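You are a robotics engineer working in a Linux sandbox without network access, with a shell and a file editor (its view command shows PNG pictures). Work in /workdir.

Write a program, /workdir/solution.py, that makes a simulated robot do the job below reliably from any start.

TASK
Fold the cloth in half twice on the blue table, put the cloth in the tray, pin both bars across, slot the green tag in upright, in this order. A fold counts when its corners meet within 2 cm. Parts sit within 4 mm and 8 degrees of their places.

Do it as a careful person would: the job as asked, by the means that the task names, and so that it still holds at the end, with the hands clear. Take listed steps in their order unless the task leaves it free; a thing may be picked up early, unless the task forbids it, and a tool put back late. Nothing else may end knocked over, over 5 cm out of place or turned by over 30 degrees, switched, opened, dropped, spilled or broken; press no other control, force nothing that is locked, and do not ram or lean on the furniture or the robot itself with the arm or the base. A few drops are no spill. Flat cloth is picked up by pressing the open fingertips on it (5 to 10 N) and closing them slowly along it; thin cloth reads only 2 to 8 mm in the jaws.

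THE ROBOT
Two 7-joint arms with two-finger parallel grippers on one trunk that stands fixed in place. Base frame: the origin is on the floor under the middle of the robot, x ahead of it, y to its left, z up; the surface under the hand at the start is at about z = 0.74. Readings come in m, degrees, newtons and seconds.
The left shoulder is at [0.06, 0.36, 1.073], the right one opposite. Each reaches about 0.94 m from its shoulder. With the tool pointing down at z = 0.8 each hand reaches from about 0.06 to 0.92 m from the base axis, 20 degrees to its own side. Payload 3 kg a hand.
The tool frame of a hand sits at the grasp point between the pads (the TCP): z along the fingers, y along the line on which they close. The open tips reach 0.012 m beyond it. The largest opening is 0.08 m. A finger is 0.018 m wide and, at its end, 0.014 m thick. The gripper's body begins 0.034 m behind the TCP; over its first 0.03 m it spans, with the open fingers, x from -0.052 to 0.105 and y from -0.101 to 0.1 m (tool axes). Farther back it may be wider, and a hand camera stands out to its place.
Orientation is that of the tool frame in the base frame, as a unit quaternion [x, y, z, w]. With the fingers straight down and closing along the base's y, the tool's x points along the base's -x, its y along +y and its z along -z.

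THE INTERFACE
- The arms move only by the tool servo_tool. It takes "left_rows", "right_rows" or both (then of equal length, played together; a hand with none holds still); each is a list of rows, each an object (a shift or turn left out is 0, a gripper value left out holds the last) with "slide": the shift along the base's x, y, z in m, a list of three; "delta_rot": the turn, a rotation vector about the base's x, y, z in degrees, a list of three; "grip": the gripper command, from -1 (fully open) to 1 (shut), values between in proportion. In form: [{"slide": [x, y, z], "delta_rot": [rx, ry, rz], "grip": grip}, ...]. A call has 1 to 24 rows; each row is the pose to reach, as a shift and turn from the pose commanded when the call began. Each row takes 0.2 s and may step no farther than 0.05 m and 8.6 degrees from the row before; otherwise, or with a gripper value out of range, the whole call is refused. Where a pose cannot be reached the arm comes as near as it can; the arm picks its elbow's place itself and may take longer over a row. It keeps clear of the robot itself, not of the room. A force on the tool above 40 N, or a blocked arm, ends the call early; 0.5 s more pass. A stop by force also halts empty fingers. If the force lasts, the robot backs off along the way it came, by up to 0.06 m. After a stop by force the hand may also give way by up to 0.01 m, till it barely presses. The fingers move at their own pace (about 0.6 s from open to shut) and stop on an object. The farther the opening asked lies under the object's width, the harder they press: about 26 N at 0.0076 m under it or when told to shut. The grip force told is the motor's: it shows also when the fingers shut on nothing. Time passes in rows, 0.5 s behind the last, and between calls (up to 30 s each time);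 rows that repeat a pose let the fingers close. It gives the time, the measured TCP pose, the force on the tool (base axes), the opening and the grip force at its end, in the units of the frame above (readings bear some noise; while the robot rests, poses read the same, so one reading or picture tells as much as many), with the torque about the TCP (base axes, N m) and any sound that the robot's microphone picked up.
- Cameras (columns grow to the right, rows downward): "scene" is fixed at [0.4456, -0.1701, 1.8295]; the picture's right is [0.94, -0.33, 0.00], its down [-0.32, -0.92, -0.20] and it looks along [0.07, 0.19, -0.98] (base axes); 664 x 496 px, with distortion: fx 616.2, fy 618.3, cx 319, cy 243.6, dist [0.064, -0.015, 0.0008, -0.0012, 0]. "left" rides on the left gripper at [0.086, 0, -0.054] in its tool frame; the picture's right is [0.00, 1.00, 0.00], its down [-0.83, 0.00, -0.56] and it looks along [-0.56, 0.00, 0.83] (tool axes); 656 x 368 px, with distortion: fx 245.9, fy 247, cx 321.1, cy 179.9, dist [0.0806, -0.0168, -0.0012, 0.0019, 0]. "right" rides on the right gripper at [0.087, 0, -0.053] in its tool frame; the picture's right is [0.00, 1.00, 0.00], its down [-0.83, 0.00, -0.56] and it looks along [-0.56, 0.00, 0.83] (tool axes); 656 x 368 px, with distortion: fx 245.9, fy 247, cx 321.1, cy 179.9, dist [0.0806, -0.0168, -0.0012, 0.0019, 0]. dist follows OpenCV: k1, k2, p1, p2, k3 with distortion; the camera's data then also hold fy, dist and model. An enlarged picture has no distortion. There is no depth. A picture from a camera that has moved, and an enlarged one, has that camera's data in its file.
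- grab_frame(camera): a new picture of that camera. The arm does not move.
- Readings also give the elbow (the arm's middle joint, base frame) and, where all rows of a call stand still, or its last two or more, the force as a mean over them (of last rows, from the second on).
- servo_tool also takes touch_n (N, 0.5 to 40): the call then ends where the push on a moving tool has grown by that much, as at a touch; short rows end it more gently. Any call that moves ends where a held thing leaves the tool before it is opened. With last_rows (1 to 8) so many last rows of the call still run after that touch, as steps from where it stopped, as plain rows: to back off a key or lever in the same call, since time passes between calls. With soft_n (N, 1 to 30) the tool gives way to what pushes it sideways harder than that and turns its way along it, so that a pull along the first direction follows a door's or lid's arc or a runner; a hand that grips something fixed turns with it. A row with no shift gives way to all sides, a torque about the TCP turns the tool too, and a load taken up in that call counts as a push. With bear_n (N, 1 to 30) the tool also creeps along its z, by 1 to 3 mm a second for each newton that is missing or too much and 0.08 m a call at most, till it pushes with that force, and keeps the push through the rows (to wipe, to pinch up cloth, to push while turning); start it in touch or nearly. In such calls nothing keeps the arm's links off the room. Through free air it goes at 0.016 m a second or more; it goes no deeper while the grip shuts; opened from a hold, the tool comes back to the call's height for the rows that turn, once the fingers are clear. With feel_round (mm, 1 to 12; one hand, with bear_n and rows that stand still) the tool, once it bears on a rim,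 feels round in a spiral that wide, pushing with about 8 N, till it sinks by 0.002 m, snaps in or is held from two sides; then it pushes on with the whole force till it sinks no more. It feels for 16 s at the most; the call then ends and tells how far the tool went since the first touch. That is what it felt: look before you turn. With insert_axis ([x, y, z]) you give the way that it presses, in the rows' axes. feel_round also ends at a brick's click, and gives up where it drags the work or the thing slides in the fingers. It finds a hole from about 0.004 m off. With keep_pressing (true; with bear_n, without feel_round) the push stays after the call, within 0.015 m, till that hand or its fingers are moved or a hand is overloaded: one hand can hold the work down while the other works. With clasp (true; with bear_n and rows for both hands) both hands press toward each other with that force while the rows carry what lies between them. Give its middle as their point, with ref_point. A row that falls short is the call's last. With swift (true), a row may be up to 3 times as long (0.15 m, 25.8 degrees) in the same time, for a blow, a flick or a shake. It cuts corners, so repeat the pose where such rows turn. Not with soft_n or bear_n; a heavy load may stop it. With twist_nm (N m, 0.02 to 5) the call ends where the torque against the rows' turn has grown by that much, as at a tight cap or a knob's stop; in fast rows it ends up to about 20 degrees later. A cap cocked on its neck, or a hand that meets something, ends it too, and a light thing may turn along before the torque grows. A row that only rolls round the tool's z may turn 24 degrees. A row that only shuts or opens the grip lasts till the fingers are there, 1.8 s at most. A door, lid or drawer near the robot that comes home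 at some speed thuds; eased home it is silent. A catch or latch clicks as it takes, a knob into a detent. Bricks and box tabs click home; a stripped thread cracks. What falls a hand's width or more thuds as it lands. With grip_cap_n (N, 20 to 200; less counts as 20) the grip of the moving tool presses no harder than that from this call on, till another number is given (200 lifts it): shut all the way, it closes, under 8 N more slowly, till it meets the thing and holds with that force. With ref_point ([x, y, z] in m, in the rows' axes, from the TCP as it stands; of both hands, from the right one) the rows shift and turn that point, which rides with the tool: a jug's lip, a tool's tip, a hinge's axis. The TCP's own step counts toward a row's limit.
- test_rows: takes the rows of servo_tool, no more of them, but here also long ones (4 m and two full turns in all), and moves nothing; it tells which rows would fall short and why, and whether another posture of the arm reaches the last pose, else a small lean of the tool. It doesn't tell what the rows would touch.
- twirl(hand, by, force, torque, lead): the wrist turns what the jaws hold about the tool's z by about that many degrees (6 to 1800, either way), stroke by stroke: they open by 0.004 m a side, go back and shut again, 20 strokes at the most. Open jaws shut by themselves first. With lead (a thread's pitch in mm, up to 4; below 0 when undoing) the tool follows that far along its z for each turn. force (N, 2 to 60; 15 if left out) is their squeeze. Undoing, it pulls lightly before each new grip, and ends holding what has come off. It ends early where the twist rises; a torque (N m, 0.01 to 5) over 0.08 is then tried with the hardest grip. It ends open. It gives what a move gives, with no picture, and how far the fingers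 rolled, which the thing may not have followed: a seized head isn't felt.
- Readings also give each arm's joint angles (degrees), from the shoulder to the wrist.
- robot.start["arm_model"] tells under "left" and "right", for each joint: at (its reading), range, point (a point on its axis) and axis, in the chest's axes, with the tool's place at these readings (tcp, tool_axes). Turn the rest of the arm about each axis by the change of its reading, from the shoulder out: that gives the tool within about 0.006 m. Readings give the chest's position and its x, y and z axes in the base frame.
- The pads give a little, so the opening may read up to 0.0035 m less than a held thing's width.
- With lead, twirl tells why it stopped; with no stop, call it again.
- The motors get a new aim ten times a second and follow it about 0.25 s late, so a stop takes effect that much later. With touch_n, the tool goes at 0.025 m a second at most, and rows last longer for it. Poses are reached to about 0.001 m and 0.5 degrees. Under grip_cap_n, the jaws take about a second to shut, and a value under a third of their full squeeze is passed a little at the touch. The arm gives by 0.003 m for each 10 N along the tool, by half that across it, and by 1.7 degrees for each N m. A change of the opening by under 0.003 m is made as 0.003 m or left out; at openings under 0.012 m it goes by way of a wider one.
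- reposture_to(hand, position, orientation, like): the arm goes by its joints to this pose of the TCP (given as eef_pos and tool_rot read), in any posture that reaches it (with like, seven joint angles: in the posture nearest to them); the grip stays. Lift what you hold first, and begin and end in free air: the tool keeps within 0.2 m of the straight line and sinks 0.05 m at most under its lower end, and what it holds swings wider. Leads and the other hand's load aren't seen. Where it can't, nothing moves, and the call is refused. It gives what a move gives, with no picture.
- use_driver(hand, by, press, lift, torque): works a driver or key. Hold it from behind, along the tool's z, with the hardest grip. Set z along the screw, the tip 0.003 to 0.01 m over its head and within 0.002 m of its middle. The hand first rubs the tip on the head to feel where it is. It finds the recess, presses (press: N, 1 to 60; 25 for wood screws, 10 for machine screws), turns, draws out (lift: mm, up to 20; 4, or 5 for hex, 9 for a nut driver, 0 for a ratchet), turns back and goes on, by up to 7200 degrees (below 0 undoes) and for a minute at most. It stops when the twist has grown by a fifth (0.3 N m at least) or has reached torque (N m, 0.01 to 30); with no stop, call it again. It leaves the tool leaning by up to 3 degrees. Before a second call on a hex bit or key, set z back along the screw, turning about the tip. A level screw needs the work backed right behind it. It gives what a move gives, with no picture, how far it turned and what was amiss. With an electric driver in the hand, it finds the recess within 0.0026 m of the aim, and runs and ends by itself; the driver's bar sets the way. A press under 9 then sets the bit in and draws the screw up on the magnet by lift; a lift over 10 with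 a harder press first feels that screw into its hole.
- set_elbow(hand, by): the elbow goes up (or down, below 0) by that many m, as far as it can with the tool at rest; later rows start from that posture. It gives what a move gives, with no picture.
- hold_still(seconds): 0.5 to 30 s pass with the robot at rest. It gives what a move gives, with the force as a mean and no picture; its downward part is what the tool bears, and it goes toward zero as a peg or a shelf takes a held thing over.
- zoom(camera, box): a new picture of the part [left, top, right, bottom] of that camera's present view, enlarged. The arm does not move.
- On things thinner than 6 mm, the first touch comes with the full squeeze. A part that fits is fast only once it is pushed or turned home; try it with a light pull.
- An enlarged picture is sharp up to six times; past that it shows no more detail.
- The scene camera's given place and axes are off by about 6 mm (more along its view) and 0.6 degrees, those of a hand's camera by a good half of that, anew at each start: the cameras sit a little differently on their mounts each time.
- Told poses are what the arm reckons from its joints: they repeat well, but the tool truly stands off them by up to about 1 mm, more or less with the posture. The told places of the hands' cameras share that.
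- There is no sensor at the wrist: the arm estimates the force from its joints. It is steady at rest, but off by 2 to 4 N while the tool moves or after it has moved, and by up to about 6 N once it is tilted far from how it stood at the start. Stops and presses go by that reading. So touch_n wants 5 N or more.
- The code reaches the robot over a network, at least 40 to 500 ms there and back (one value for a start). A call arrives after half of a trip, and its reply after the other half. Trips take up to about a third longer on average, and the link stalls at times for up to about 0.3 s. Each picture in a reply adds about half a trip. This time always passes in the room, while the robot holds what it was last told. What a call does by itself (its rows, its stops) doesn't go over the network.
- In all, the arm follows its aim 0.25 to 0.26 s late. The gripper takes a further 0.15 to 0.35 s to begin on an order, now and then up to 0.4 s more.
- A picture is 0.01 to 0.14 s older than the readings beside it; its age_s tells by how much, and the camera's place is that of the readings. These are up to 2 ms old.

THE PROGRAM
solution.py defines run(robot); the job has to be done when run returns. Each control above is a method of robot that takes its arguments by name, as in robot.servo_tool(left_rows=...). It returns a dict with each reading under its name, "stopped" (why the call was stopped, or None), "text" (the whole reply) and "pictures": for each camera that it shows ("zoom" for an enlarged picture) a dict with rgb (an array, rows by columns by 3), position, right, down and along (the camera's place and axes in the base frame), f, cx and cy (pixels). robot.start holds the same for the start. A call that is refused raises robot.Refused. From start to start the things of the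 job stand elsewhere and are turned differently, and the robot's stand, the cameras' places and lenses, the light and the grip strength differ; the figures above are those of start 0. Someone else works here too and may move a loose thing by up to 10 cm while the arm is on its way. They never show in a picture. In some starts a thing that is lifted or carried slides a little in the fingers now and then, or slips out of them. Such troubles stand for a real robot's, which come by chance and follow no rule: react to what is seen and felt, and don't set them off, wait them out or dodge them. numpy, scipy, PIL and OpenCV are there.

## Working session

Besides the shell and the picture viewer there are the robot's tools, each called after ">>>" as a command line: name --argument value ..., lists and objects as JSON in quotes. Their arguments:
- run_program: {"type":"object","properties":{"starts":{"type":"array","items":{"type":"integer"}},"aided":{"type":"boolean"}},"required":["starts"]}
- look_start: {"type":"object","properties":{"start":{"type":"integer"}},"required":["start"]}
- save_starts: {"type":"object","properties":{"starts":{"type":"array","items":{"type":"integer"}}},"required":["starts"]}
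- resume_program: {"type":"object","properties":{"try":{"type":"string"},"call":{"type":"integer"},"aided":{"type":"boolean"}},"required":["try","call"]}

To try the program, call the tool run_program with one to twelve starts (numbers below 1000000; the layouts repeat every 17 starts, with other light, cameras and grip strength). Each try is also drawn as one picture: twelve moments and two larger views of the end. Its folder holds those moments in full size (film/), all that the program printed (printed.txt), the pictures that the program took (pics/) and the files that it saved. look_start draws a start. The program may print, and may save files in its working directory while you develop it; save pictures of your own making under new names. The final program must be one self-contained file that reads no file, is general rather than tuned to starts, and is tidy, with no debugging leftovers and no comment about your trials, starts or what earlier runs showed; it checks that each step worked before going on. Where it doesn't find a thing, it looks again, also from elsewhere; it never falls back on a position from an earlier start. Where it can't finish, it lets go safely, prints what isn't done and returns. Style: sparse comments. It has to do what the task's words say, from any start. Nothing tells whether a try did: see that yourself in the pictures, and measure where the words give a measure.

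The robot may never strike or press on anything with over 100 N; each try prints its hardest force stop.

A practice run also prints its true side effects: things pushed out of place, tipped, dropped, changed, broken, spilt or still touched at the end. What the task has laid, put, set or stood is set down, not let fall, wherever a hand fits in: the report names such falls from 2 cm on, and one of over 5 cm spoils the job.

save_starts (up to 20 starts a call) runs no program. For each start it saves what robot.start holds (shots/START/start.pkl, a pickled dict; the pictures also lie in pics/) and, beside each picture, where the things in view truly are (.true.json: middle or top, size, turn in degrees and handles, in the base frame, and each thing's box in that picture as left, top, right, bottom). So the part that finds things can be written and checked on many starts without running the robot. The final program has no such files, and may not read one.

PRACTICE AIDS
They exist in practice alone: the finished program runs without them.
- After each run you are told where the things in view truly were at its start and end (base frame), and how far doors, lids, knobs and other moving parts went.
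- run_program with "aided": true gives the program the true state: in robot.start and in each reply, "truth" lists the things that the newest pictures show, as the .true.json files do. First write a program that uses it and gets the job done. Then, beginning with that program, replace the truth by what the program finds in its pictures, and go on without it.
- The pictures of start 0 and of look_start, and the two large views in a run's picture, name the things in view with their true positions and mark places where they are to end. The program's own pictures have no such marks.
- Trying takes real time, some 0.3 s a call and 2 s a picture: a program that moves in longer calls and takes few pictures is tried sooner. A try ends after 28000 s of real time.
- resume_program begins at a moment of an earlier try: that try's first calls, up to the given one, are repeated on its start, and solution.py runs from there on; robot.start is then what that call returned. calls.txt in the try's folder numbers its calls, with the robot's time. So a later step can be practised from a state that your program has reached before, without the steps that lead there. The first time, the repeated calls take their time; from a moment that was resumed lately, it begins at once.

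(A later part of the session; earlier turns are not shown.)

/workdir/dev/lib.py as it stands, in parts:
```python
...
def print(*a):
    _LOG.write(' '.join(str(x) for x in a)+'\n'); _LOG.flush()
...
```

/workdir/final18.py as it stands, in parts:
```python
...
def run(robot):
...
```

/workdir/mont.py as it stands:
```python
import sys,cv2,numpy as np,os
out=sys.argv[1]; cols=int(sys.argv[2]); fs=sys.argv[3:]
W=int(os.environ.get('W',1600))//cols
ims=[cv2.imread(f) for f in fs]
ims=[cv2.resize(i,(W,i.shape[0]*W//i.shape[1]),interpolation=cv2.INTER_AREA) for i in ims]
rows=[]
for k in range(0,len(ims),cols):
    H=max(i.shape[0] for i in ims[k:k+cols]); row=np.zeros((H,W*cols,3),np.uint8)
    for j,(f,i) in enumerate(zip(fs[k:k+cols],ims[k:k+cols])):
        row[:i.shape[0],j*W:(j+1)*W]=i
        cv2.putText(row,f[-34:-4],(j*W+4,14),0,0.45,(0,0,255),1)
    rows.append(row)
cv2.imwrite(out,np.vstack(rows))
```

>>> run_program --starts '[171,172,173,174,175,176,177,178,179,180]'

```text
start 171: the program ran to its end; ended at 415 s after 231 calls; force stops 0; side effects: none; picture: runs/132_start171/film.png
truly, at the start (base frame, m): cloth middle [0.53, -0.129, 0.741], its own corners [[0.395, 0.058, 0.741], [0.396, -0.302, 0.742], [0.656, -0.311, 0.741], [0.655, 0.049, 0.741]], 100% lying open; blue table top [0.649, 0.315, 0.74], turned -90.0 degrees; tray top [0.545, 0.215, 0.744], turned -90.0 degrees; keeper bar middle [0.702, -0.175, 0.748], turned -90.0 degrees; keeper bar middle [0.801, -0.191, 0.748], turned -79.0 degrees; green tag middle [0.705, 0.03, 0.78], turned -90.0 degrees; tray middle [0.539, 0.215, 0.767], turned -90.0 degrees; binding roll middle [0.46, 0.415, 0.756], turned 90.0 degrees; swatch pad middle [0.6, 0.415, 0.752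], turned -180.0 degrees; leaflet middle [0.843, 0.325, 0.873], turned -90.0 degrees; red tag middle [0.765, 0.03, 0.78], turned -90.0 degrees; brown mailer right inner wall middle [0.52, 0.514, 0.741], turned to 0.0 degrees (shut 90.0, open 0.0)
truly, at the end (base frame, m): cloth middle [0.544, 0.203, 0.753], its own corners [[0.475, 0.276, 0.748], [0.472, 0.264, 0.746], [0.486, 0.267, 0.745], [0.485, 0.27, 0.75]], 22% lying open; blue table top [0.649, 0.315, 0.74], turned -90.0 degrees; tray top [0.545, 0.215, 0.744], turned -90.0 degrees; keeper bar middle [0.496, 0.216, 0.783], turned -90.0 degrees; keeper bar middle [0.596, 0.215, 0.783], turned -90.0 degrees; green tag middle [0.41, 0.216, 0.779], turned -90.0 degrees; binding roll middle [0.46, 0.415, 0.756], turned 90.0 degrees; brown mailer right front ear middle [0.428, 0.582, 0.741], turned to -0.0 degrees (shut 90.0, open 0.0); brown mailer right inner wall middle [0.52, 0.514, 0.741], turned to 0.0 degrees (shut 90.0, open 0.0); brown mailer right wall top middle [0.52, 0.545, 0.741], turned to 0.0 degrees (shut 90.0, open 0.0); brown mailer right outer wall middle [0.52, 0.578, 0.741], turned to 0.0 degrees (shut 90.0, open 0.0); swatch pad middle [0.6, 0.415, 0.752], turned -180.0 degrees; blue t-shirt middle [0.464, -0.744, 0.786], its own corners (two of the hem, then the upper outer ends) [[0.562, -0.786, 0.742], [0.53, -0.768, 0.741], [0.561, -0.704, 0.77], [0.56, -0.718, 0.744]], the middle of its top edge [0.405, -0.723, 0.819], 13% lying open; brown mailer right back ear middle [0.612, 0.582, 0.741], turned to 0.0 degrees (shut 90.0, open 0.0); brown mailer middle [0.52, 0.71, 0.741], turned -90.0 degrees; brown mailer back wall middle [0.613, 0.71, 0.741], turned to -0.0 degrees (shut 90.0,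 open 0.0)
truly, parts that move: brown mailer right inner wall turns from 90 (shut) to 0 (open) degrees: 0 at the start, 0 to 0 on the way, 0 at the end; brown mailer right front ear turns from 90 (shut) to 0 (open) degrees: -0 at the start, -0 to -0 on the way, -0 at the end; brown mailer right wall top turns from 90 (shut) to 0 (open) degrees: 0 at the start, 0 to 0 on the way, 0 at the end; brown mailer right outer wall turns from 90 (shut) to 0 (open) degrees: 0 at the start, 0 to 0 on the way, 0 at the end; brown mailer front wall turns from 90 (shut) to 0 (open) degrees: 0 at the start, 0 to 0 on the way, 0 at the end; brown mailer right back ear turns from 90 (shut) to 0 (open) degrees: 0 at the start, 0 to 0 on the way, 0 at the end; brown mailer back wall turns from 90 (shut) to 0 (open) degrees: -0 at the start, -0 to -0 on the way, -0 at the end; brown mailer right lid wing turns from 90 (shut) to 0 (open) degrees: 0 at the start, 0 to 0 on the way, 0 at the end
Done.

start 172: the program ran to its end; ended at 455 s after 258 calls; force stops 0; side effects: none; picture: runs/132_start172/film.png
truly, at the start (base frame, m): cloth middle [0.58, -0.229, 0.741], its own corners [[0.445, -0.042, 0.741], [0.446, -0.402, 0.742], [0.706, -0.411, 0.741], [0.705, -0.051, 0.741]], 100% lying open; blue table top [0.699, 0.215, 0.74], turned -90.0 degrees; tray top [0.595, 0.115, 0.744], turned -90.0 degrees; keeper bar middle [0.741, -0.248, 0.748], turned -88.0 degrees; keeper bar middle [0.829, -0.296, 0.748], turned 100.0 degrees; green tag middle [0.755, -0.07, 0.78], turned -90.0 degrees; tray middle [0.589, 0.115, 0.767], turned -90.0 degrees; binding roll middle [0.51, 0.315, 0.756], turned 90.0 degrees; swatch pad middle [0.65, 0.315, 0.752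], turned -180.0 degrees; red tag middle [0.815, -0.07, 0.78], turned -90.0 degrees
truly, at the end (base frame, m): cloth middle [0.604, 0.113, 0.749], its own corners [[0.515, 0.177, 0.748], [0.517, 0.171, 0.746], [0.52, 0.173, 0.745], [0.522, 0.171, 0.75]], 28% lying open; blue table top [0.699, 0.215, 0.74], turned -90.0 degrees; tray top [0.595, 0.115, 0.744], turned -90.0 degrees; keeper bar middle [0.545, 0.116, 0.783], turned -90.0 degrees; keeper bar middle [0.645, 0.115, 0.783], turned 90.0 degrees; green tag middle [0.46, 0.114, 0.779], turned -90.0 degrees; brown mailer right front ear middle [0.478, 0.482, 0.741], turned to -0.0 degrees (shut 90.0, open 0.0); brown mailer right outer wall middle [0.57, 0.477, 0.741], turned to 0.0 degrees (shut 90.0, open 0.0); brown mailer right wall top middle [0.57, 0.445, 0.741], turned to 0.0 degrees (shut 90.0, open 0.0); brown mailer right inner wall middle [0.57, 0.413, 0.741], turned to 0.0 degrees (shut 90.0, open 0.0); brown mailer middle [0.57, 0.61, 0.741], turned -90.0 degrees; binding roll middle [0.51, 0.315, 0.756], turned 90.0 degrees; brown mailer right back ear middle [0.662, 0.482, 0.741], turned to 0.0 degrees (shut 90.0, open 0.0); brown mailer back wall middle [0.663, 0.61, 0.741], turned to -0.0 degrees (shut 90.0, open 0.0); swatch pad middle [0.65, 0.315, 0.752], turned -180.0 degrees; blue t-shirt middle [0.514, -0.844, 0.786], its own corners (two of the hem, then the upper outer ends) [[0.612, -0.887, 0.742], [0.58, -0.868, 0.741], [0.611, -0.805, 0.77], [0.609, -0.818, 0.744]], the middle of its top edge [0.455, -0.823, 0.819], 13% lying open
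truly, parts that move: brown mailer right front ear turns from 90 (shut) to 0 (open) degrees: -0 at the start, -0 to -0 on the way, -0 at the end; brown mailer right outer wall turns from 90 (shut) to 0 (open) degrees: 0 at the start, 0 to 0 on the way, 0 at the end; brown mailer right wall top turns from 90 (shut) to 0 (open) degrees: 0 at the start, 0 to 0 on the way, 0 at the end; brown mailer right inner wall turns from 90 (shut) to 0 (open) degrees: 0 at the start, 0 to 0 on the way, 0 at the end; brown mailer right back ear turns from 90 (shut) to 0 (open) degrees: 0 at the start, 0 to 0 on the way, 0 at the end; brown mailer back wall turns from 90 (shut) to 0 (open) degrees: -0 at the start, -0 to -0 on the way, -0 at the end; brown mailer front wall turns from 90 (shut) to 0 (open) degrees: 0 at the start, 0 to 0 on the way, 0 at the end
Done.

start 173: the program ran to its end; ended at 551 s after 303 calls; force stops 0; side effects: none; picture: runs/132_start173/film.png
truly, at the start (base frame, m): cloth middle [0.554, -0.097, 0.741], its own corners [[0.432, 0.098, 0.741], [0.408, -0.261, 0.742], [0.667, -0.287, 0.741], [0.691, 0.072, 0.741]], 100% lying open; blue table top [0.699, 0.365, 0.74], turned -90.0 degrees; tray top [0.595, 0.265, 0.744], turned -90.0 degrees; keeper bar middle [0.845, -0.051, 0.748], turned 90.0 degrees; keeper bar middle [0.786, -0.096, 0.748], turned -88.0 degrees; green tag middle [0.755, 0.08, 0.78], turned -90.0 degrees; tray middle [0.589, 0.265, 0.767], turned -90.0 degrees; binding roll middle [0.51, 0.465, 0.756], turned 90.0 degrees; swatch pad middle [0.65, 0.465, 0.752], turned -180.0 degrees; red tag middle [0.815, 0.08, 0.78], turned -90.0 degrees; label roll middle [0.94, -0.155, 0.76], turned 90.0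 degrees; label roll middle [0.948, -0.23, 0.76], turned 90.0 degrees; label roll middle [0.948, -0.08, 0.76], turned 90.0 degrees; label roll middle [0.94, -0.005, 0.76], turned 90.0 degrees; leaflet middle [0.893, 0.375, 0.873], turned -90.0 degrees; brown mailer right inner wall middle [0.57, 0.563, 0.741], turned to 0.0 degrees (shut 90.0, open 0.0)
truly, at the end (base frame, m): cloth middle [0.602, 0.252, 0.755], its own corners [[0.511, 0.298, 0.745], [0.542, 0.317, 0.747], [0.532, 0.315, 0.745], [0.53, 0.323, 0.746]], 23% lying open; blue table top [0.699, 0.365, 0.74], turned -90.0 degrees; tray top [0.595, 0.265, 0.744], turned -90.0 degrees; keeper bar middle [0.645, 0.265, 0.783], turned 90.0 degrees; keeper bar middle [0.544, 0.266, 0.783], turned -90.0 degrees; green tag middle [0.46, 0.266, 0.779], turned -90.0 degrees; binding roll middle [0.51, 0.465, 0.756], turned 90.0 degrees; brown mailer right front ear middle [0.478, 0.632, 0.741], turned to -0.0 degrees (shut 90.0, open 0.0); blue t-shirt middle [0.514, -0.694, 0.786], its own corners (two of the hem, then the upper outer ends) [[0.612, -0.737, 0.742], [0.58, -0.718, 0.741], [0.611, -0.655, 0.77], [0.609, -0.668, 0.744]], the middle of its top edge [0.455, -0.673, 0.819], 13% lying open; brown mailer right inner wall middle [0.57, 0.563, 0.741], turned to 0.0 degrees (shut 90.0, open 0.0); brown mailer right wall top middle [0.57, 0.595, 0.741], turned to 0.0 degrees (shut 90.0, open 0.0); brown mailer right outer wall middle [0.57, 0.627, 0.741], turned to 0.0 degrees (shut 90.0, open 0.0); swatch pad middle [0.65, 0.465, 0.752], turned -180.0 degrees; brown mailer right back ear middle [0.662, 0.632, 0.741], turned to 0.0 degrees (shut 90.0, open 0.0); tray middle [0.589, 0.265, 0.767], turned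 -90.0 degrees; brown mailer middle [0.57, 0.76, 0.741], turned -90.0 degrees
truly, parts that move: brown mailer right inner wall turns from 90 (shut) to 0 (open) degrees: 0 at the start, 0 to 0 on the way, 0 at the end; brown mailer right front ear turns from 90 (shut) to 0 (open) degrees: -0 at the start, -0 to -0 on the way, -0 at the end; brown mailer right wall top turns from 90 (shut) to 0 (open) degrees: 0 at the start, 0 to 0 on the way, 0 at the end; brown mailer right outer wall turns from 90 (shut) to 0 (open) degrees: 0 at the start, 0 to 0 on the way, 0 at the end; brown mailer right back ear turns from 90 (shut) to 0 (open) degrees: 0 at the start, 0 to 0 on the way, 0 at the end
Done.

start 174: the program ran to its end; ended at 533 s after 279 calls; force stops 0; side effects: none; picture: runs/132_start174/film.png
truly, at the start (base frame, m): cloth middle [0.523, -0.036, 0.741], its own corners [[0.398, 0.158, 0.741], [0.38, -0.202, 0.742], [0.639, -0.224, 0.741], [0.657, 0.135, 0.741]], 100% lying open; blue table top [0.649, 0.415, 0.74], turned -90.0 degrees; tray top [0.545, 0.315, 0.744], turned -90.0 degrees; keeper bar middle [0.705, -0.045, 0.748], turned -92.0 degrees; keeper bar middle [0.76, -0.064, 0.748], turned -92.0 degrees; green tag middle [0.705, 0.13, 0.78], turned -90.0 degrees; tray middle [0.539, 0.315, 0.767], turned -90.0 degrees; binding roll middle [0.46, 0.515, 0.756], turned 90.0 degrees; swatch pad middle [0.6, 0.515, 0.752], turned -180.0 degrees; red tag middle [0.765, 0.13, 0.78], turned -90.0 degrees; brown mailer right inner wall middle [0.52, 0.614, 0.741], turned to 0.0 degrees (shut 90.0, open 0.0); leaflet middle [0.843, 0.425, 0.873], turned -90.0 degrees; brown mailer right wall top middle [0.52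, 0.645, 0.741], turned to 0.0 degrees (shut 90.0, open 0.0)
truly, at the end (base frame, m): cloth middle [0.554, 0.311, 0.749], its own corners [[0.468, 0.382, 0.748], [0.47, 0.373, 0.747], [0.472, 0.37, 0.745], [0.476, 0.373, 0.75]], 27% lying open; blue table top [0.649, 0.415, 0.74], turned -90.0 degrees; tray top [0.545, 0.315, 0.744], turned -90.0 degrees; keeper bar middle [0.495, 0.315, 0.783], turned -90.0 degrees; keeper bar middle [0.595, 0.316, 0.783], turned -90.0 degrees; green tag middle [0.465, 0.241, 0.772], turned -90.0 degrees; binding roll middle [0.46, 0.515, 0.756], turned 90.0 degrees; blue t-shirt middle [0.464, -0.644, 0.786], its own corners (two of the hem, then the upper outer ends) [[0.562, -0.686, 0.742], [0.53, -0.668, 0.741], [0.561, -0.604, 0.77], [0.56, -0.618, 0.744]], the middle of its top edge [0.405, -0.623, 0.819], 13% lying open; brown mailer right inner wall middle [0.52, 0.614, 0.741], turned to 0.0 degrees (shut 90.0, open 0.0); swatch pad middle [0.6, 0.515, 0.752], turned -180.0 degrees; brown mailer right wall top middle [0.52, 0.645, 0.741], turned to 0.0 degrees (shut 90.0, open 0.0); brown mailer right front ear middle [0.428, 0.682, 0.741], turned to -0.0 degrees (shut 90.0, open 0.0); brown mailer right outer wall middle [0.52, 0.678, 0.741], turned to 0.0 degrees (shut 90.0, open 0.0); tray middle [0.539, 0.315, 0.767], turned -90.0 degrees; brown mailer right back ear middle [0.611, 0.682, 0.741], turned to 0.0 degrees (shut 90.0, open 0.0); brown mailer front wall middle [0.427, 0.81, 0.741], turned to 0.0 degrees (shut 90.0, open 0.0)
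truly, parts that move: brown mailer right inner wall turns from 90 (shut) to 0 (open) degrees: 0 at the start, 0 to 0 on the way, 0 at the end; brown mailer right wall top turns from 90 (shut) to 0 (open) degrees: 0 at the start, 0 to 0 on the way, 0 at the end; brown mailer right front ear turns from 90 (shut) to 0 (open) degrees: -0 at the start, -0 to -0 on the way, -0 at the end; brown mailer right outer wall turns from 90 (shut) to 0 (open) degrees: 0 at the start, 0 to 0 on the way, 0 at the end; brown mailer right back ear turns from 90 (shut) to 0 (open) degrees: 0 at the start, 0 to 0 on the way, 0 at the end; brown mailer front wall turns from 90 (shut) to 0 (open) degrees: 0 at the start, 0 to 0 on the way, 0 at the end
Not done: slot the green tag (the green tag is not to be seen).

start 175: the program ran to its end; ended at 535 s after 290 calls; force stops 0; side effects: none; picture: runs/132_start175/film.png
truly, at the start (base frame, m): cloth middle [0.53, -0.029, 0.741], its own corners [[0.395, 0.158, 0.741], [0.396, -0.202, 0.742], [0.656, -0.211, 0.741], [0.655, 0.149, 0.741]], 100% lying open; blue table top [0.649, 0.415, 0.74], turned -90.0 degrees; tray top [0.545, 0.315, 0.744], turned -90.0 degrees; keeper bar middle [0.704, -0.103, 0.748], turned -91.0 degrees; keeper bar middle [0.796, -0.103, 0.748], turned 71.0 degrees; green tag middle [0.705, 0.13, 0.78], turned -90.0 degrees; tray middle [0.539, 0.315, 0.767], turned -90.0 degrees; binding roll middle [0.46, 0.515, 0.756], turned 90.0 degrees; swatch pad middle [0.6, 0.515, 0.752], turned -180.0 degrees; red tag middle [0.765, 0.13, 0.78], turned -90.0 degrees; label roll middle [0.89, -0.105, 0.76], turned 90.0 degrees; leaflet middle [0.843, 0.425, 0.873], turned -90.0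 degrees; brown mailer right inner wall middle [0.52, 0.614, 0.741], turned to 0.0 degrees (shut 90.0, open 0.0); label roll middle [0.898, -0.18, 0.76], turned 90.0 degrees
truly, at the end (base frame, m): cloth middle [0.556, 0.311, 0.749], its own corners [[0.473, 0.38, 0.747], [0.472, 0.372, 0.746], [0.475, 0.374, 0.745], [0.48, 0.374, 0.75]], 27% lying open; blue table top [0.649, 0.415, 0.74], turned -90.0 degrees; tray top [0.546, 0.314, 0.744], turned -90.0 degrees; keeper bar middle [0.596, 0.314, 0.783], turned -89.0 degrees; keeper bar middle [0.496, 0.314, 0.783], turned 90.0 degrees; green tag middle [0.411, 0.313, 0.779], turned -89.0 degrees; binding roll middle [0.46, 0.515, 0.756], turned 90.0 degrees; blue t-shirt middle [0.464, -0.644, 0.786], its own corners (two of the hem, then the upper outer ends) [[0.562, -0.686, 0.742], [0.53, -0.668, 0.741], [0.561, -0.604, 0.77], [0.56, -0.618, 0.744]], the middle of its top edge [0.405, -0.623, 0.819], 13% lying open; brown mailer right inner wall middle [0.52, 0.614, 0.741], turned to 0.0 degrees (shut 90.0, open 0.0); swatch pad middle [0.6, 0.515, 0.752], turned -180.0 degrees; brown mailer right wall top middle [0.52, 0.645, 0.741], turned to 0.0 degrees (shut 90.0, open 0.0); brown mailer right front ear middle [0.428, 0.682, 0.741], turned to -0.0 degrees (shut 90.0, open 0.0); brown mailer right outer wall middle [0.52, 0.678, 0.741], turned to 0.0 degrees (shut 90.0, open 0.0); tray middle [0.54, 0.314, 0.767], turned -90.0 degrees; brown mailer right back ear middle [0.611, 0.682, 0.741], turned to 0.0 degrees (shut 90.0, open 0.0); brown mailer middle [0.52, 0.81, 0.741], turned -90.0 degrees
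truly, parts that move: brown mailer right inner wall turns from 90 (shut) to 0 (open) degrees: 0 at the start, 0 to 0 on the way, 0 at the end; brown mailer right wall top turns from 90 (shut) to 0 (open) degrees: 0 at the start, 0 to 0 on the way, 0 at the end; brown mailer right outer wall turns from 90 (shut) to 0 (open) degrees: 0 at the start, 0 to 0 on the way, 0 at the end; brown mailer right back ear turns from 90 (shut) to 0 (open) degrees: 0 at the start, 0 to 0 on the way, 0 at the end; brown mailer right front ear turns from 90 (shut) to 0 (open) degrees: -0 at the start, -0 to -0 on the way, -0 at the end; brown mailer front wall turns from 90 (shut) to 0 (open) degrees: 0 at the start, 0 to 0 on the way, 0 at the end
Done.

start 176: the program ran to its end; ended at 485 s after 260 calls; force stops 0; side effects: none; picture: runs/132_start176/film.png
truly, at the start (base frame, m): cloth middle [0.506, -0.116, 0.741], its own corners [[0.37, 0.07, 0.741], [0.373, -0.29, 0.742], [0.633, -0.297, 0.741], [0.63, 0.062, 0.741]], 100% lying open; blue table top [0.649, 0.315, 0.74], turned -90.0 degrees; tray top [0.545, 0.215, 0.744], turned -90.0 degrees; keeper bar middle [0.694, -0.161, 0.748], turned -91.0 degrees; keeper bar middle [0.815, -0.198, 0.748], turned -94.0 degrees; green tag middle [0.705, 0.03, 0.78], turned -90.0 degrees; leaflet middle [0.843, 0.325, 0.873], turned -90.0 degrees; tray middle [0.539, 0.215, 0.767], turned -90.0 degrees; swatch pad middle [0.6, 0.415, 0.752], turned -180.0 degrees; red tag middle [0.765, 0.03, 0.78], turned -90.0 degrees; binding roll middle [0.46, 0.415, 0.756], turned 90.0 degrees; label roll middle [0.89, -0.205, 0.76], turned 90.0 degrees; label roll middle [0.898, -0.28, 0.76], turned 90.0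 degrees; brown mailer right inner wall middle [0.52, 0.514, 0.741], turned to 0.0 degrees (shut 90.0, open 0.0)
truly, at the end (base frame, m): cloth middle [0.558, 0.21, 0.748], its own corners [[0.47, 0.28, 0.748], [0.468, 0.267, 0.747], [0.477, 0.268, 0.745], [0.479, 0.269, 0.75]], 26% lying open; blue table top [0.649, 0.315, 0.74], turned -90.0 degrees; tray top [0.545, 0.215, 0.744], turned -90.0 degrees; keeper bar middle [0.496, 0.215, 0.783], turned -90.0 degrees; keeper bar middle [0.596, 0.214, 0.783], turned -90.0 degrees; green tag middle [0.41, 0.215, 0.779], turned -90.0 degrees; binding roll middle [0.46, 0.415, 0.756], turned 90.0 degrees; brown mailer right front ear middle [0.428, 0.582, 0.741], turned to -0.0 degrees (shut 90.0, open 0.0); brown mailer right inner wall middle [0.52, 0.514, 0.741], turned to 0.0 degrees (shut 90.0, open 0.0); brown mailer right wall top middle [0.52, 0.545, 0.741], turned to 0.0 degrees (shut 90.0, open 0.0); brown mailer right outer wall middle [0.52, 0.578, 0.741], turned to 0.0 degrees (shut 90.0, open 0.0); swatch pad middle [0.6, 0.415, 0.752], turned -180.0 degrees; blue t-shirt middle [0.464, -0.744, 0.786], its own corners (two of the hem, then the upper outer ends) [[0.562, -0.786, 0.742], [0.53, -0.768, 0.741], [0.561, -0.704, 0.77], [0.56, -0.718, 0.744]], the middle of its top edge [0.405, -0.723, 0.819], 13% lying open; brown mailer front wall middle [0.427, 0.71, 0.741], turned to 0.0 degrees (shut 90.0, open 0.0); brown mailer right back ear middle [0.612, 0.582, 0.741], turned to 0.0 degrees (shut 90.0, open 0.0); brown mailer middle [0.52, 0.71, 0.741], turned -90.0 degrees
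truly, parts that move: brown mailer right inner wall turns from 90 (shut) to 0 (open) degrees: 0 at the start, 0 to 0 on the way, 0 at the end; brown mailer right wall top turns from 90 (shut) to 0 (open) degrees: 0 at the start, 0 to 0 on the way, 0 at the end; brown mailer right outer wall turns from 90 (shut) to 0 (open) degrees: 0 at the start, 0 to 0 on the way, 0 at the end; brown mailer front wall turns from 90 (shut) to 0 (open) degrees: 0 at the start, 0 to 0 on the way, 0 at the end; brown mailer right back ear turns from 90 (shut) to 0 (open) degrees: 0 at the start, 0 to 0 on the way, 0 at the end; brown mailer back wall turns from 90 (shut) to 0 (open) degrees: -0 at the start, -0 to -0 on the way, -0 at the end; brown mailer right front ear turns from 90 (shut) to 0 (open) degrees: -0 at the start, -0 to -0 on the way, -0 at the end
Done.

start 177: the program ran to its end; ended at 474 s after 233 calls; force stops 0; side effects: none; picture: runs/132_start177/film.png
truly, at the start (base frame, m): cloth middle [0.512, -0.065, 0.741], its own corners [[0.366, 0.113, 0.741], [0.389, -0.246, 0.742], [0.649, -0.239, 0.741], [0.626, 0.12, 0.741]], 100% lying open; blue table top [0.649, 0.365, 0.74], turned -90.0 degrees; tray top [0.545, 0.265, 0.744], turned -90.0 degrees; keeper bar middle [0.821, -0.1, 0.748], turned -89.0 degrees; keeper bar middle [0.696, -0.148, 0.748], turned -88.0 degrees; green tag middle [0.705, 0.08, 0.78], turned -90.0 degrees; tray middle [0.539, 0.265, 0.767], turned -90.0 degrees; leaflet middle [0.843, 0.375, 0.873], turned -90.0 degrees; swatch pad middle [0.6, 0.465, 0.752], turned -180.0 degrees; binding roll middle [0.46, 0.465, 0.756], turned 90.0 degrees; brown mailer right inner wall middle [0.52, 0.563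, 0.741], turned to 0.0 degrees (shut 90.0, open 0.0); red tag middle [0.765, 0.08, 0.78], turned -90.0 degrees; label roll middle [0.89, -0.155, 0.76], turned 90.0 degrees; label roll middle [0.898, -0.23, 0.76], turned 90.0 degrees; brown mailer right wall top middle [0.52, 0.595, 0.741], turned to 0.0 degrees (shut 90.0, open 0.0); label roll middle [0.898, -0.08, 0.76], turned 90.0 degrees
truly, at the end (base frame, m): cloth middle [0.554, 0.258, 0.748], its own corners [[0.465, 0.325, 0.748], [0.467, 0.319, 0.747], [0.47, 0.318, 0.745], [0.476, 0.318, 0.75]], 27% lying open; blue table top [0.649, 0.365, 0.74], turned -90.0 degrees; tray top [0.545, 0.266, 0.744], turned -90.0 degrees; keeper bar middle [0.594, 0.267, 0.783], turned -90.0 degrees; keeper bar middle [0.495, 0.266, 0.783], turned -90.0 degrees; green tag middle [0.409, 0.264, 0.779], turned -90.0 degrees; binding roll middle [0.46, 0.465, 0.756], turned 90.0 degrees; brown mailer right inner wall middle [0.52, 0.563, 0.741], turned to 0.0 degrees (shut 90.0, open 0.0); blue t-shirt middle [0.464, -0.694, 0.786], its own corners (two of the hem, then the upper outer ends) [[0.562, -0.737, 0.742], [0.53, -0.718, 0.741], [0.561, -0.655, 0.77], [0.559, -0.668, 0.744]], the middle of its top edge [0.405, -0.673, 0.819], 13% lying open; brown mailer right front ear middle [0.428, 0.632, 0.741], turned to -0.0 degrees (shut 90.0, open 0.0); brown mailer right wall top middle [0.52, 0.595, 0.741], turned to 0.0 degrees (shut 90.0, open 0.0); brown mailer right outer wall middle [0.52, 0.627, 0.741], turned to 0.0 degrees (shut 90.0, open 0.0); swatch pad middle [0.6, 0.465, 0.752], turned -180.0 degrees; brown mailer right back ear middle [0.612, 0.632, 0.741], turned to 0.0 degrees (shut 90.0, open 0.0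); brown mailer front wall middle [0.427, 0.76, 0.741], turned to 0.0 degrees (shut 90.0, open 0.0); tray middle [0.539, 0.266, 0.767], turned -90.0 degrees
truly, parts that move: brown mailer right inner wall turns from 90 (shut) to 0 (open) degrees: 0 at the start, 0 to 0 on the way, 0 at the end; brown mailer right wall top turns from 90 (shut) to 0 (open) degrees: 0 at the start, 0 to 0 on the way, 0 at the end; brown mailer right outer wall turns from 90 (shut) to 0 (open) degrees: 0 at the start, 0 to 0 on the way, 0 at the end; brown mailer right back ear turns from 90 (shut) to 0 (open) degrees: 0 at the start, 0 to 0 on the way, 0 at the end; brown mailer right lid wing turns from 90 (shut) to 0 (open) degrees: 0 at the start, 0 to 0 on the way, 0 at the end; brown mailer back wall turns from 90 (shut) to 0 (open) degrees: -0 at the start, -0 to -0 on the way, -0 at the end; brown mailer right front ear turns from 90 (shut) to 0 (open) degrees: -0 at the start, -0 to -0 on the way, -0 at the end; brown mailer front wall turns from 90 (shut) to 0 (open) degrees: 0 at the start, 0 to 0 on the way, 0 at the end
Done.

start 178: the program ran to its end; ended at 483 s after 244 calls; force stops 0; side effects: none; picture: runs/132_start178/film.png
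truly, at the start (base frame, m): cloth middle [0.508, -0.187, 0.741], its own corners [[0.381, 0.005, 0.741], [0.367, -0.355, 0.742], [0.626, -0.373, 0.741], [0.64, -0.014, 0.741]], 100% lying open; blue table top [0.649, 0.265, 0.74], turned -90.0 degrees; tray top [0.545, 0.165, 0.744], turned -90.0 degrees; keeper bar middle [0.807, -0.222, 0.748], turned -88.0 degrees; keeper bar middle [0.74, -0.225, 0.748], turned -100.0 degrees; green tag middle [0.705, -0.02, 0.78], turned -90.0 degrees; leaflet middle [0.843, 0.275, 0.873], turned -90.0 degrees; tray middle [0.539, 0.165, 0.767], turned -90.0 degrees; red tag middle [0.765, -0.02, 0.78], turned -90.0 degrees; swatch pad middle [0.6, 0.365, 0.752], turned -180.0 degrees; binding roll middle [0.46, 0.365, 0.756], turned 90.0 degrees; label roll middle [0.89, -0.105, 0.76], turned 90.0 degrees; label roll middle [0.898, -0.33, 0.76], turned 90.0 degrees; label roll middle [0.89, -0.255, 0.76], turned 90.0 degrees; brown mailer right inner wall middle [0.52, 0.464, 0.741], turned to 0.0 degrees (shut 90.0, open 0.0); label roll middle [0.898, -0.18, 0.76], turned 90.0 degrees
truly, at the end (base frame, m): cloth middle [0.558, 0.156, 0.749], its own corners [[0.471, 0.229, 0.746], [0.47, 0.217, 0.745], [0.487, 0.22, 0.745], [0.481, 0.224, 0.749]], 28% lying open; blue table top [0.649, 0.265, 0.74], turned -90.0 degrees; tray top [0.545, 0.165, 0.744], turned -90.0 degrees; keeper bar middle [0.596, 0.165, 0.783], turned -90.0 degrees; keeper bar middle [0.495, 0.164, 0.783], turned -90.0 degrees; green tag middle [0.41, 0.164, 0.779], turned -90.0 degrees; brown mailer right front ear middle [0.428, 0.532, 0.741], turned to -0.0 degrees (shut 90.0, open 0.0); brown mailer right wall top middle [0.52, 0.495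, 0.741], turned to 0.0 degrees (shut 90.0, open 0.0); brown mailer right outer wall middle [0.52, 0.528, 0.741], turned to 0.0 degrees (shut 90.0, open 0.0); brown mailer right inner wall middle [0.52, 0.464, 0.741], turned to 0.0 degrees (shut 90.0, open 0.0); binding roll middle [0.46, 0.365, 0.756], turned 90.0 degrees; brown mailer front wall middle [0.427, 0.66, 0.741], turned to 0.0 degrees (shut 90.0, open 0.0); brown mailer middle [0.52, 0.66, 0.741], turned -90.0 degrees; brown mailer right back ear middle [0.612, 0.532, 0.741], turned to 0.0 degrees (shut 90.0, open 0.0); swatch pad middle [0.6, 0.365, 0.752], turned -180.0 degrees; brown mailer back wall middle [0.613, 0.66, 0.741], turned to -0.0 degrees (shut 90.0, open 0.0)
truly, parts that move: brown mailer right inner wall turns from 90 (shut) to 0 (open) degrees: 0 at the start, 0 to 0 on the way, 0 at the end; brown mailer back wall turns from 90 (shut) to 0 (open) degrees: -0 at the start, -0 to -0 on the way, -0 at the end; brown mailer right lid wing turns from 90 (shut) to 0 (open) degrees: 0 at the start, 0 to 0 on the way, 0 at the end; brown mailer lid turns from 90 (shut) to 0 (open) degrees: -0 at the start, -0 to -0 on the way, -0 at the end; brown mailer right front ear turns from 90 (shut) to 0 (open) degrees: -0 at the start, -0 to -0 on the way, -0 at the end; brown mailer right wall top turns from 90 (shut) to 0 (open) degrees: 0 at the start, 0 to 0 on the way, 0 at the end; brown mailer right outer wall turns from 90 (shut) to 0 (open) degrees: 0 at the start, 0 to 0 on the way, 0 at the end; brown mailer front wall turns from 90 (shut) to 0 (open) degrees: 0 at the start, 0 to 0 on the way, 0 at the end
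Done.

start 179: the program ran to its end; ended at 519 s after 268 calls; force stops 0; side effects: none; picture: runs/132_start179/film.png
truly, at the start (base frame, m): cloth middle [0.566, -0.136, 0.741], its own corners [[0.44, 0.057, 0.741], [0.424, -0.303, 0.742], [0.683, -0.323, 0.741], [0.699, 0.036, 0.741]], 100% lying open; blue table top [0.699, 0.315, 0.74], turned -90.0 degrees; tray top [0.595, 0.215, 0.744], turned -90.0 degrees; keeper bar middle [0.76, -0.18, 0.748], turned -87.0 degrees; keeper bar middle [0.876, -0.097, 0.748], turned -90.0 degrees; green tag middle [0.755, 0.03, 0.78], turned -90.0 degrees; tray middle [0.589, 0.215, 0.767], turned -90.0 degrees; swatch pad middle [0.65, 0.415, 0.752], turned -180.0 degrees; binding roll middle [0.51, 0.415, 0.756], turned 90.0 degrees; leaflet middle [0.893, 0.325, 0.873], turned -90.0 degrees; brown mailer right inner wall middle [0.57, 0.513, 0.741], turned to 0.0 degrees (shut 90.0, open 0.0); brown mailer right wall top middle [0.57, 0.545, 0.741], turned to 0.0 degrees (shut 90.0, open 0.0); red tag middle [0.815, 0.03, 0.78], turned -90.0 degrees; brown mailer right outer wall middle [0.57, 0.577, 0.741], turned to 0.0 degrees (shut 90.0, open 0.0); brown mailer right back ear middle [0.662, 0.582, 0.741], turned to 0.0 degrees (shut 90.0, open 0.0); brown mailer right front ear middle [0.478, 0.582, 0.741], turned to -0.0 degrees (shut 90.0, open 0.0)
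truly, at the end (base frame, m): cloth middle [0.602, 0.215, 0.749], its own corners [[0.515, 0.285, 0.748], [0.518, 0.277, 0.747], [0.522, 0.276, 0.745], [0.528, 0.282, 0.75]], 28% lying open; blue table top [0.699, 0.315, 0.74], turned -90.0 degrees; tray top [0.595, 0.216, 0.744], turned -90.0 degrees; keeper bar middle [0.644, 0.217, 0.783], turned -90.0 degrees; keeper bar middle [0.545, 0.215, 0.783], turned -90.0 degrees; green tag middle [0.459, 0.215, 0.779], turned -90.0 degrees; binding roll middle [0.51, 0.415, 0.756], turned 90.0 degrees; brown mailer right front ear middle [0.478, 0.582, 0.741], turned to -0.0 degrees (shut 90.0, open 0.0); brown mailer right inner wall middle [0.57, 0.513, 0.741], turned to 0.0 degrees (shut 90.0, open 0.0); brown mailer right wall top middle [0.57, 0.545, 0.741], turned to 0.0 degrees (shut 90.0, open 0.0); brown mailer right outer wall middle [0.57, 0.577, 0.741], turned to 0.0 degrees (shut 90.0, open 0.0); blue t-shirt middle [0.514, -0.744, 0.786], its own corners (two of the hem, then the upper outer ends) [[0.612, -0.787, 0.742], [0.58, -0.768, 0.741], [0.611, -0.705, 0.77], [0.609, -0.718, 0.744]], the middle of its top edge [0.455, -0.723, 0.819], 13% lying open; brown mailer front wall middle [0.477, 0.71, 0.741], turned to 0.0 degrees (shut 90.0, open 0.0); swatch pad middle [0.65, 0.415, 0.752], turned -180.0 degrees; brown mailer right back ear middle [0.662, 0.582, 0.741], turned to 0.0 degrees (shut 90.0, open 0.0); brown mailer middle [0.57, 0.71, 0.741], turned -90.0 degrees
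truly, parts that move: brown mailer right inner wall turns from 90 (shut) to 0 (open) degrees: 0 at the start, 0 to 0 on the way, 0 at the end; brown mailer right wall top turns from 90 (shut) to 0 (open) degrees: 0 at the start, 0 to 0 on the way, 0 at the end; brown mailer right outer wall turns from 90 (shut) to 0 (open) degrees: 0 at the start, 0 to 0 on the way, 0 at the end; brown mailer right back ear turns from 90 (shut) to 0 (open) degrees: 0 at the start, 0 to 0 on the way, 0 at the end; brown mailer right front ear turns from 90 (shut) to 0 (open) degrees: -0 at the start, -0 to -0 on the way, -0 at the end; brown mailer front wall turns from 90 (shut) to 0 (open) degrees: 0 at the start, 0 to 0 on the way, 0 at the end; brown mailer back wall turns from 90 (shut) to 0 (open) degrees: -0 at the start, -0 to -0 on the way, -0 at the end
Done.

start 180: the program ran to its end; ended at 494 s after 283 calls; force stops 0; side effects: none; picture: runs/132_start180/film.png
truly, at the start (base frame, m): cloth middle [0.568, -0.076, 0.741], its own corners [[0.423, 0.103, 0.741], [0.443, -0.256, 0.742], [0.704, -0.25, 0.741], [0.684, 0.108, 0.741]], 100% lying open; blue table top [0.699, 0.365, 0.74], turned -90.0 degrees; tray top [0.595, 0.265, 0.744], turned -90.0 degrees; keeper bar middle [0.739, -0.153, 0.748], turned -88.0 degrees; keeper bar middle [0.849, -0.006, 0.748], turned -92.0 degrees; green tag middle [0.755, 0.08, 0.78], turned -90.0 degrees; tray middle [0.589, 0.265, 0.767], turned -90.0 degrees; binding roll middle [0.51, 0.465, 0.756], turned 90.0 degrees; swatch pad middle [0.65, 0.465, 0.752], turned -180.0 degrees; red tag middle [0.815, 0.08, 0.78], turned -90.0 degrees; label roll middle [0.94, -0.155, 0.76], turned 90.0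 degrees; brown mailer right inner wall middle [0.57, 0.564, 0.741], turned to 0.0 degrees (shut 90.0, open 0.0); label roll middle [0.948, -0.23, 0.76], turned 90.0 degrees; label roll middle [0.948, -0.08, 0.76], turned 90.0 degrees
truly, at the end (base frame, m): cloth middle [0.598, 0.255, 0.753], its own corners [[0.522, 0.324, 0.746], [0.525, 0.312, 0.745], [0.542, 0.318, 0.745], [0.532, 0.319, 0.749]], 23% lying open; blue table top [0.699, 0.365, 0.74], turned -90.0 degrees; tray top [0.595, 0.263, 0.744], turned -90.0 degrees; keeper bar middle [0.544, 0.262, 0.783], turned -90.0 degrees; keeper bar middle [0.645, 0.262, 0.783], turned -90.0 degrees; green tag middle [0.459, 0.263, 0.779], turned -90.0 degrees; binding roll middle [0.51, 0.465, 0.756], turned 90.0 degrees; brown mailer right front ear middle [0.478, 0.632, 0.741], turned to -0.0 degrees (shut 90.0, open 0.0); blue t-shirt middle [0.514, -0.694, 0.786], its own corners (two of the hem, then the upper outer ends) [[0.612, -0.736, 0.742], [0.58, -0.718, 0.741], [0.611, -0.654, 0.77], [0.61, -0.668, 0.744]], the middle of its top edge [0.455, -0.673, 0.819], 13% lying open; brown mailer right inner wall middle [0.57, 0.564, 0.741], turned to 0.0 degrees (shut 90.0, open 0.0); brown mailer right wall top middle [0.57, 0.595, 0.741], turned to 0.0 degrees (shut 90.0, open 0.0); brown mailer right outer wall middle [0.57, 0.628, 0.741], turned to 0.0 degrees (shut 90.0, open 0.0); swatch pad middle [0.65, 0.465, 0.752], turned -180.0 degrees; brown mailer front wall middle [0.477, 0.76, 0.741], turned to 0.0 degrees (shut 90.0, open 0.0); brown mailer right back ear middle [0.662, 0.632, 0.741], turned to 0.0 degrees (shut 90.0, open 0.0); tray middle [0.589, 0.263, 0.767], turned -90.0 degrees
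truly, parts that move: brown mailer right inner wall turns from 90 (shut) to 0 (open) degrees: 0 at the start, 0 to 0 on the way, 0 at the end; brown mailer right front ear turns from 90 (shut) to 0 (open) degrees: -0 at the start, -0 to -0 on the way, -0 at the end; brown mailer right wall top turns from 90 (shut) to 0 (open) degrees: 0 at the start, 0 to 0 on the way, 0 at the end; brown mailer right outer wall turns from 90 (shut) to 0 (open) degrees: 0 at the start, 0 to 0 on the way, 0 at the end; brown mailer front wall turns from 90 (shut) to 0 (open) degrees: 0 at the start, 0 to 0 on the way, 0 at the end; brown mailer right back ear turns from 90 (shut) to 0 (open) degrees: 0 at the start, 0 to 0 on the way, 0 at the end
Done.
```

```bash
cd /workdir; for s in 173 180 171 174; do echo $s; ls runs/132_start$s/pics | grep png | sed 's/.png//' | tail -42 | tr '\n' ' '; echo; done; tail -42 runs/132_start174/calls.txt | awk '{printf "%s:%s:%s ", $1,$2,substr($4,1,5)}'; python3 - <<'EOF'
import glob,subprocess
f=[]
for s in (173,180,171):
    z=sorted(glob.glob('runs/132_start%d/pics/*zoom*.png'%s)); f+=z[-4:-3]+z[-3:]
print(f)
subprocess.run('W=1400 python3 mont.py view/b.png 4 '+' '.join(f),shell=True)
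EOF
```

```text
173
111_right 122_left 124_zoom 127_zoom 131_zoom 135_zoom 145_zoom 157_left 159_zoom 162_zoom 166_zoom 170_zoom 180_zoom 192_left 194_zoom 198_zoom 201_zoom 205_zoom 215_zoom 223_left 228_left 231_zoom 234_zoom 237_zoom 240_left 244_zoom 252_zoom 256_zoom 269_right 275_right 279_left 283_right 291_right 293_right 303_right 308_right 312_left 316_right 325_right 329_left 332_left 346_left 
180
097_right 099_left 100_right 118_right 120_left 121_right 138_right 148_left 150_zoom 153_zoom 157_zoom 161_zoom 171_zoom 179_left 184_left 186_zoom 190_zoom 193_zoom 196_left 200_zoom 208_zoom 213_zoom 226_right 231_right 237_right 242_right 246_left 251_right 258_right 260_right 262_right 264_right 267_right 277_right 280_right 285_right 289_left 294_right 301_right 305_left 308_left 323_left 
171
018_right 021_right 024_right 027_left 028_right 048_right 054_right 069_right 072_left 073_right 090_right 093_left 094_right 109_right 120_left 122_zoom 126_zoom 129_zoom 134_zoom 144_zoom 152_left 157_left 159_zoom 163_zoom 166_zoom 170_left 173_zoom 182_zoom 186_zoom 200_right 206_right 210_left 215_right 222_right 224_right 230_right 234_left 239_right 246_right 251_left 253_left 267_left 
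174
127_left 130_zoom 133_zoom 136_zoom 141_zoom 151_zoom 159_left 162_left 167_left 170_left 172_zoom 176_zoom 179_zoom 182_left 186_zoom 195_zoom 199_zoom 212_right 218_right 223_right 229_right 236_right 242_right 246_left 250_right 258_right 260_right 266_right 270_left 274_right 282_right 287_left 289_left 303_left 305_left 307_left 309_left 311_left 313_left 315_left 317_left 320_left 
238:456.4:servo 239:459.8:servo 240:460.2:grab_ 241:466.2:servo 242:469.5:repos 243:472.9:servo 244:473.3:grab_ 245:477.5:servo 246:477.8:grab_ 247:481.2:servo 248:484.6:servo 249:486.1:servo 250:488.5:servo 251:491.4:servo 252:493.2:servo 253:494.8:servo 254:495.9:servo 255:497.1:servo 256:498.3:servo 257:501.5:servo 258:504.9:servo 259:505.3:grab_ 260:509.4:servo 261:509.7:grab_ 262:511.7:servo 263:512.1:grab_ 264:514.4:servo 265:514.7:grab_ 266:517.3:servo 267:517.6:grab_ 268:519.1:servo 269:519.4:grab_ 270:521.8:servo 271:522.1:grab_ 272:524.3:servo 273:524.6:grab_ 274:526.0:servo 275:526.4:grab_ 276:527.9:servo 277:529.1:servo 278:531.5:servo 279:533.1:repos ['runs/132_start173/pics/237_zoom.png', 'runs/132_start173/pics/244_zoom.png', 'runs/132_start173/pics/252_zoom.png', 'runs/132_start173/pics/256_zoom.png', 'runs/132_start180/pics/193_zoom.png', 'runs/132_start180/pics/200_zoom.png', 'runs/132_start180/pics/208_zoom.png', 'runs/132_start180/pics/213_zoom.png', 'runs/132_start171/pics/166_zoom.png', 'runs/132_start171/pics/173_zoom.png', 'runs/132_start171/pics/182_zoom.png', 'runs/132_start171/pics/186_zoom.png']
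```

View /workdir/view/b.png

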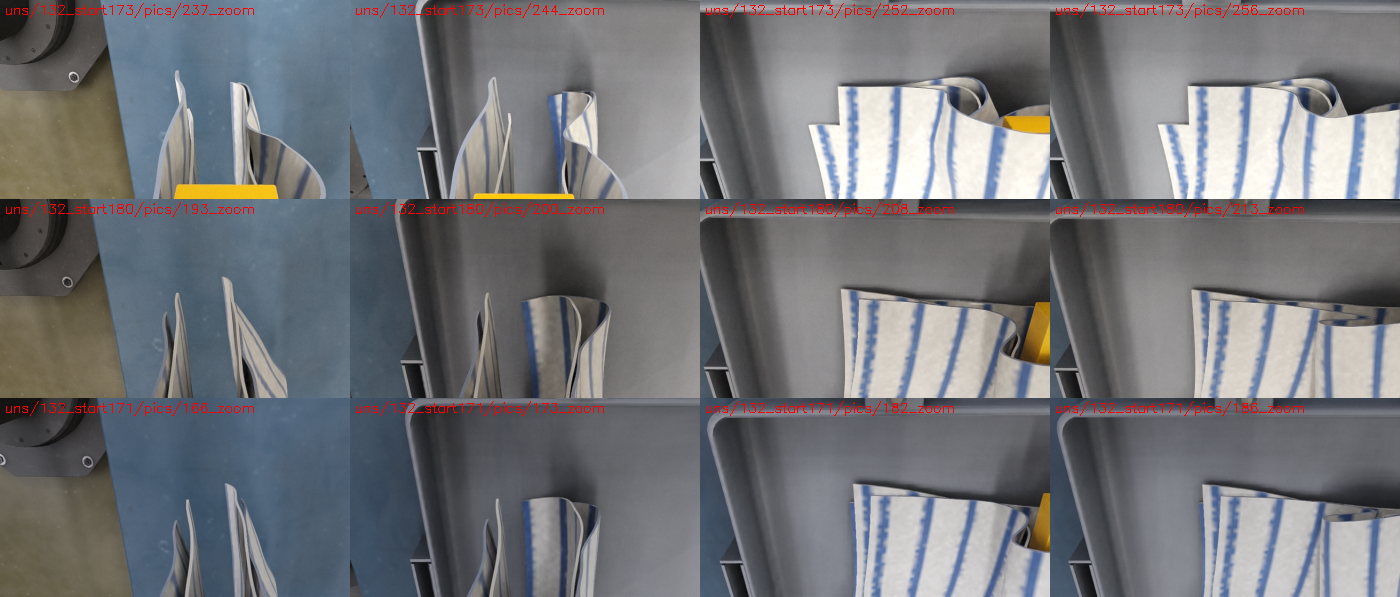

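```bash
cd /workdir && wc -l solution.py src/*.py && cmp solution.py final18.py && echo same && nproc
```

```text
  1581 solution.py
   147 src/a_base.py
   148 src/b_see.py
   302 src/c_find.py
   168 src/d_arms.py
    80 src/dbg.py
   863 src/e_job.py
    14 src/f_run.py
  3303 total
same
2
```

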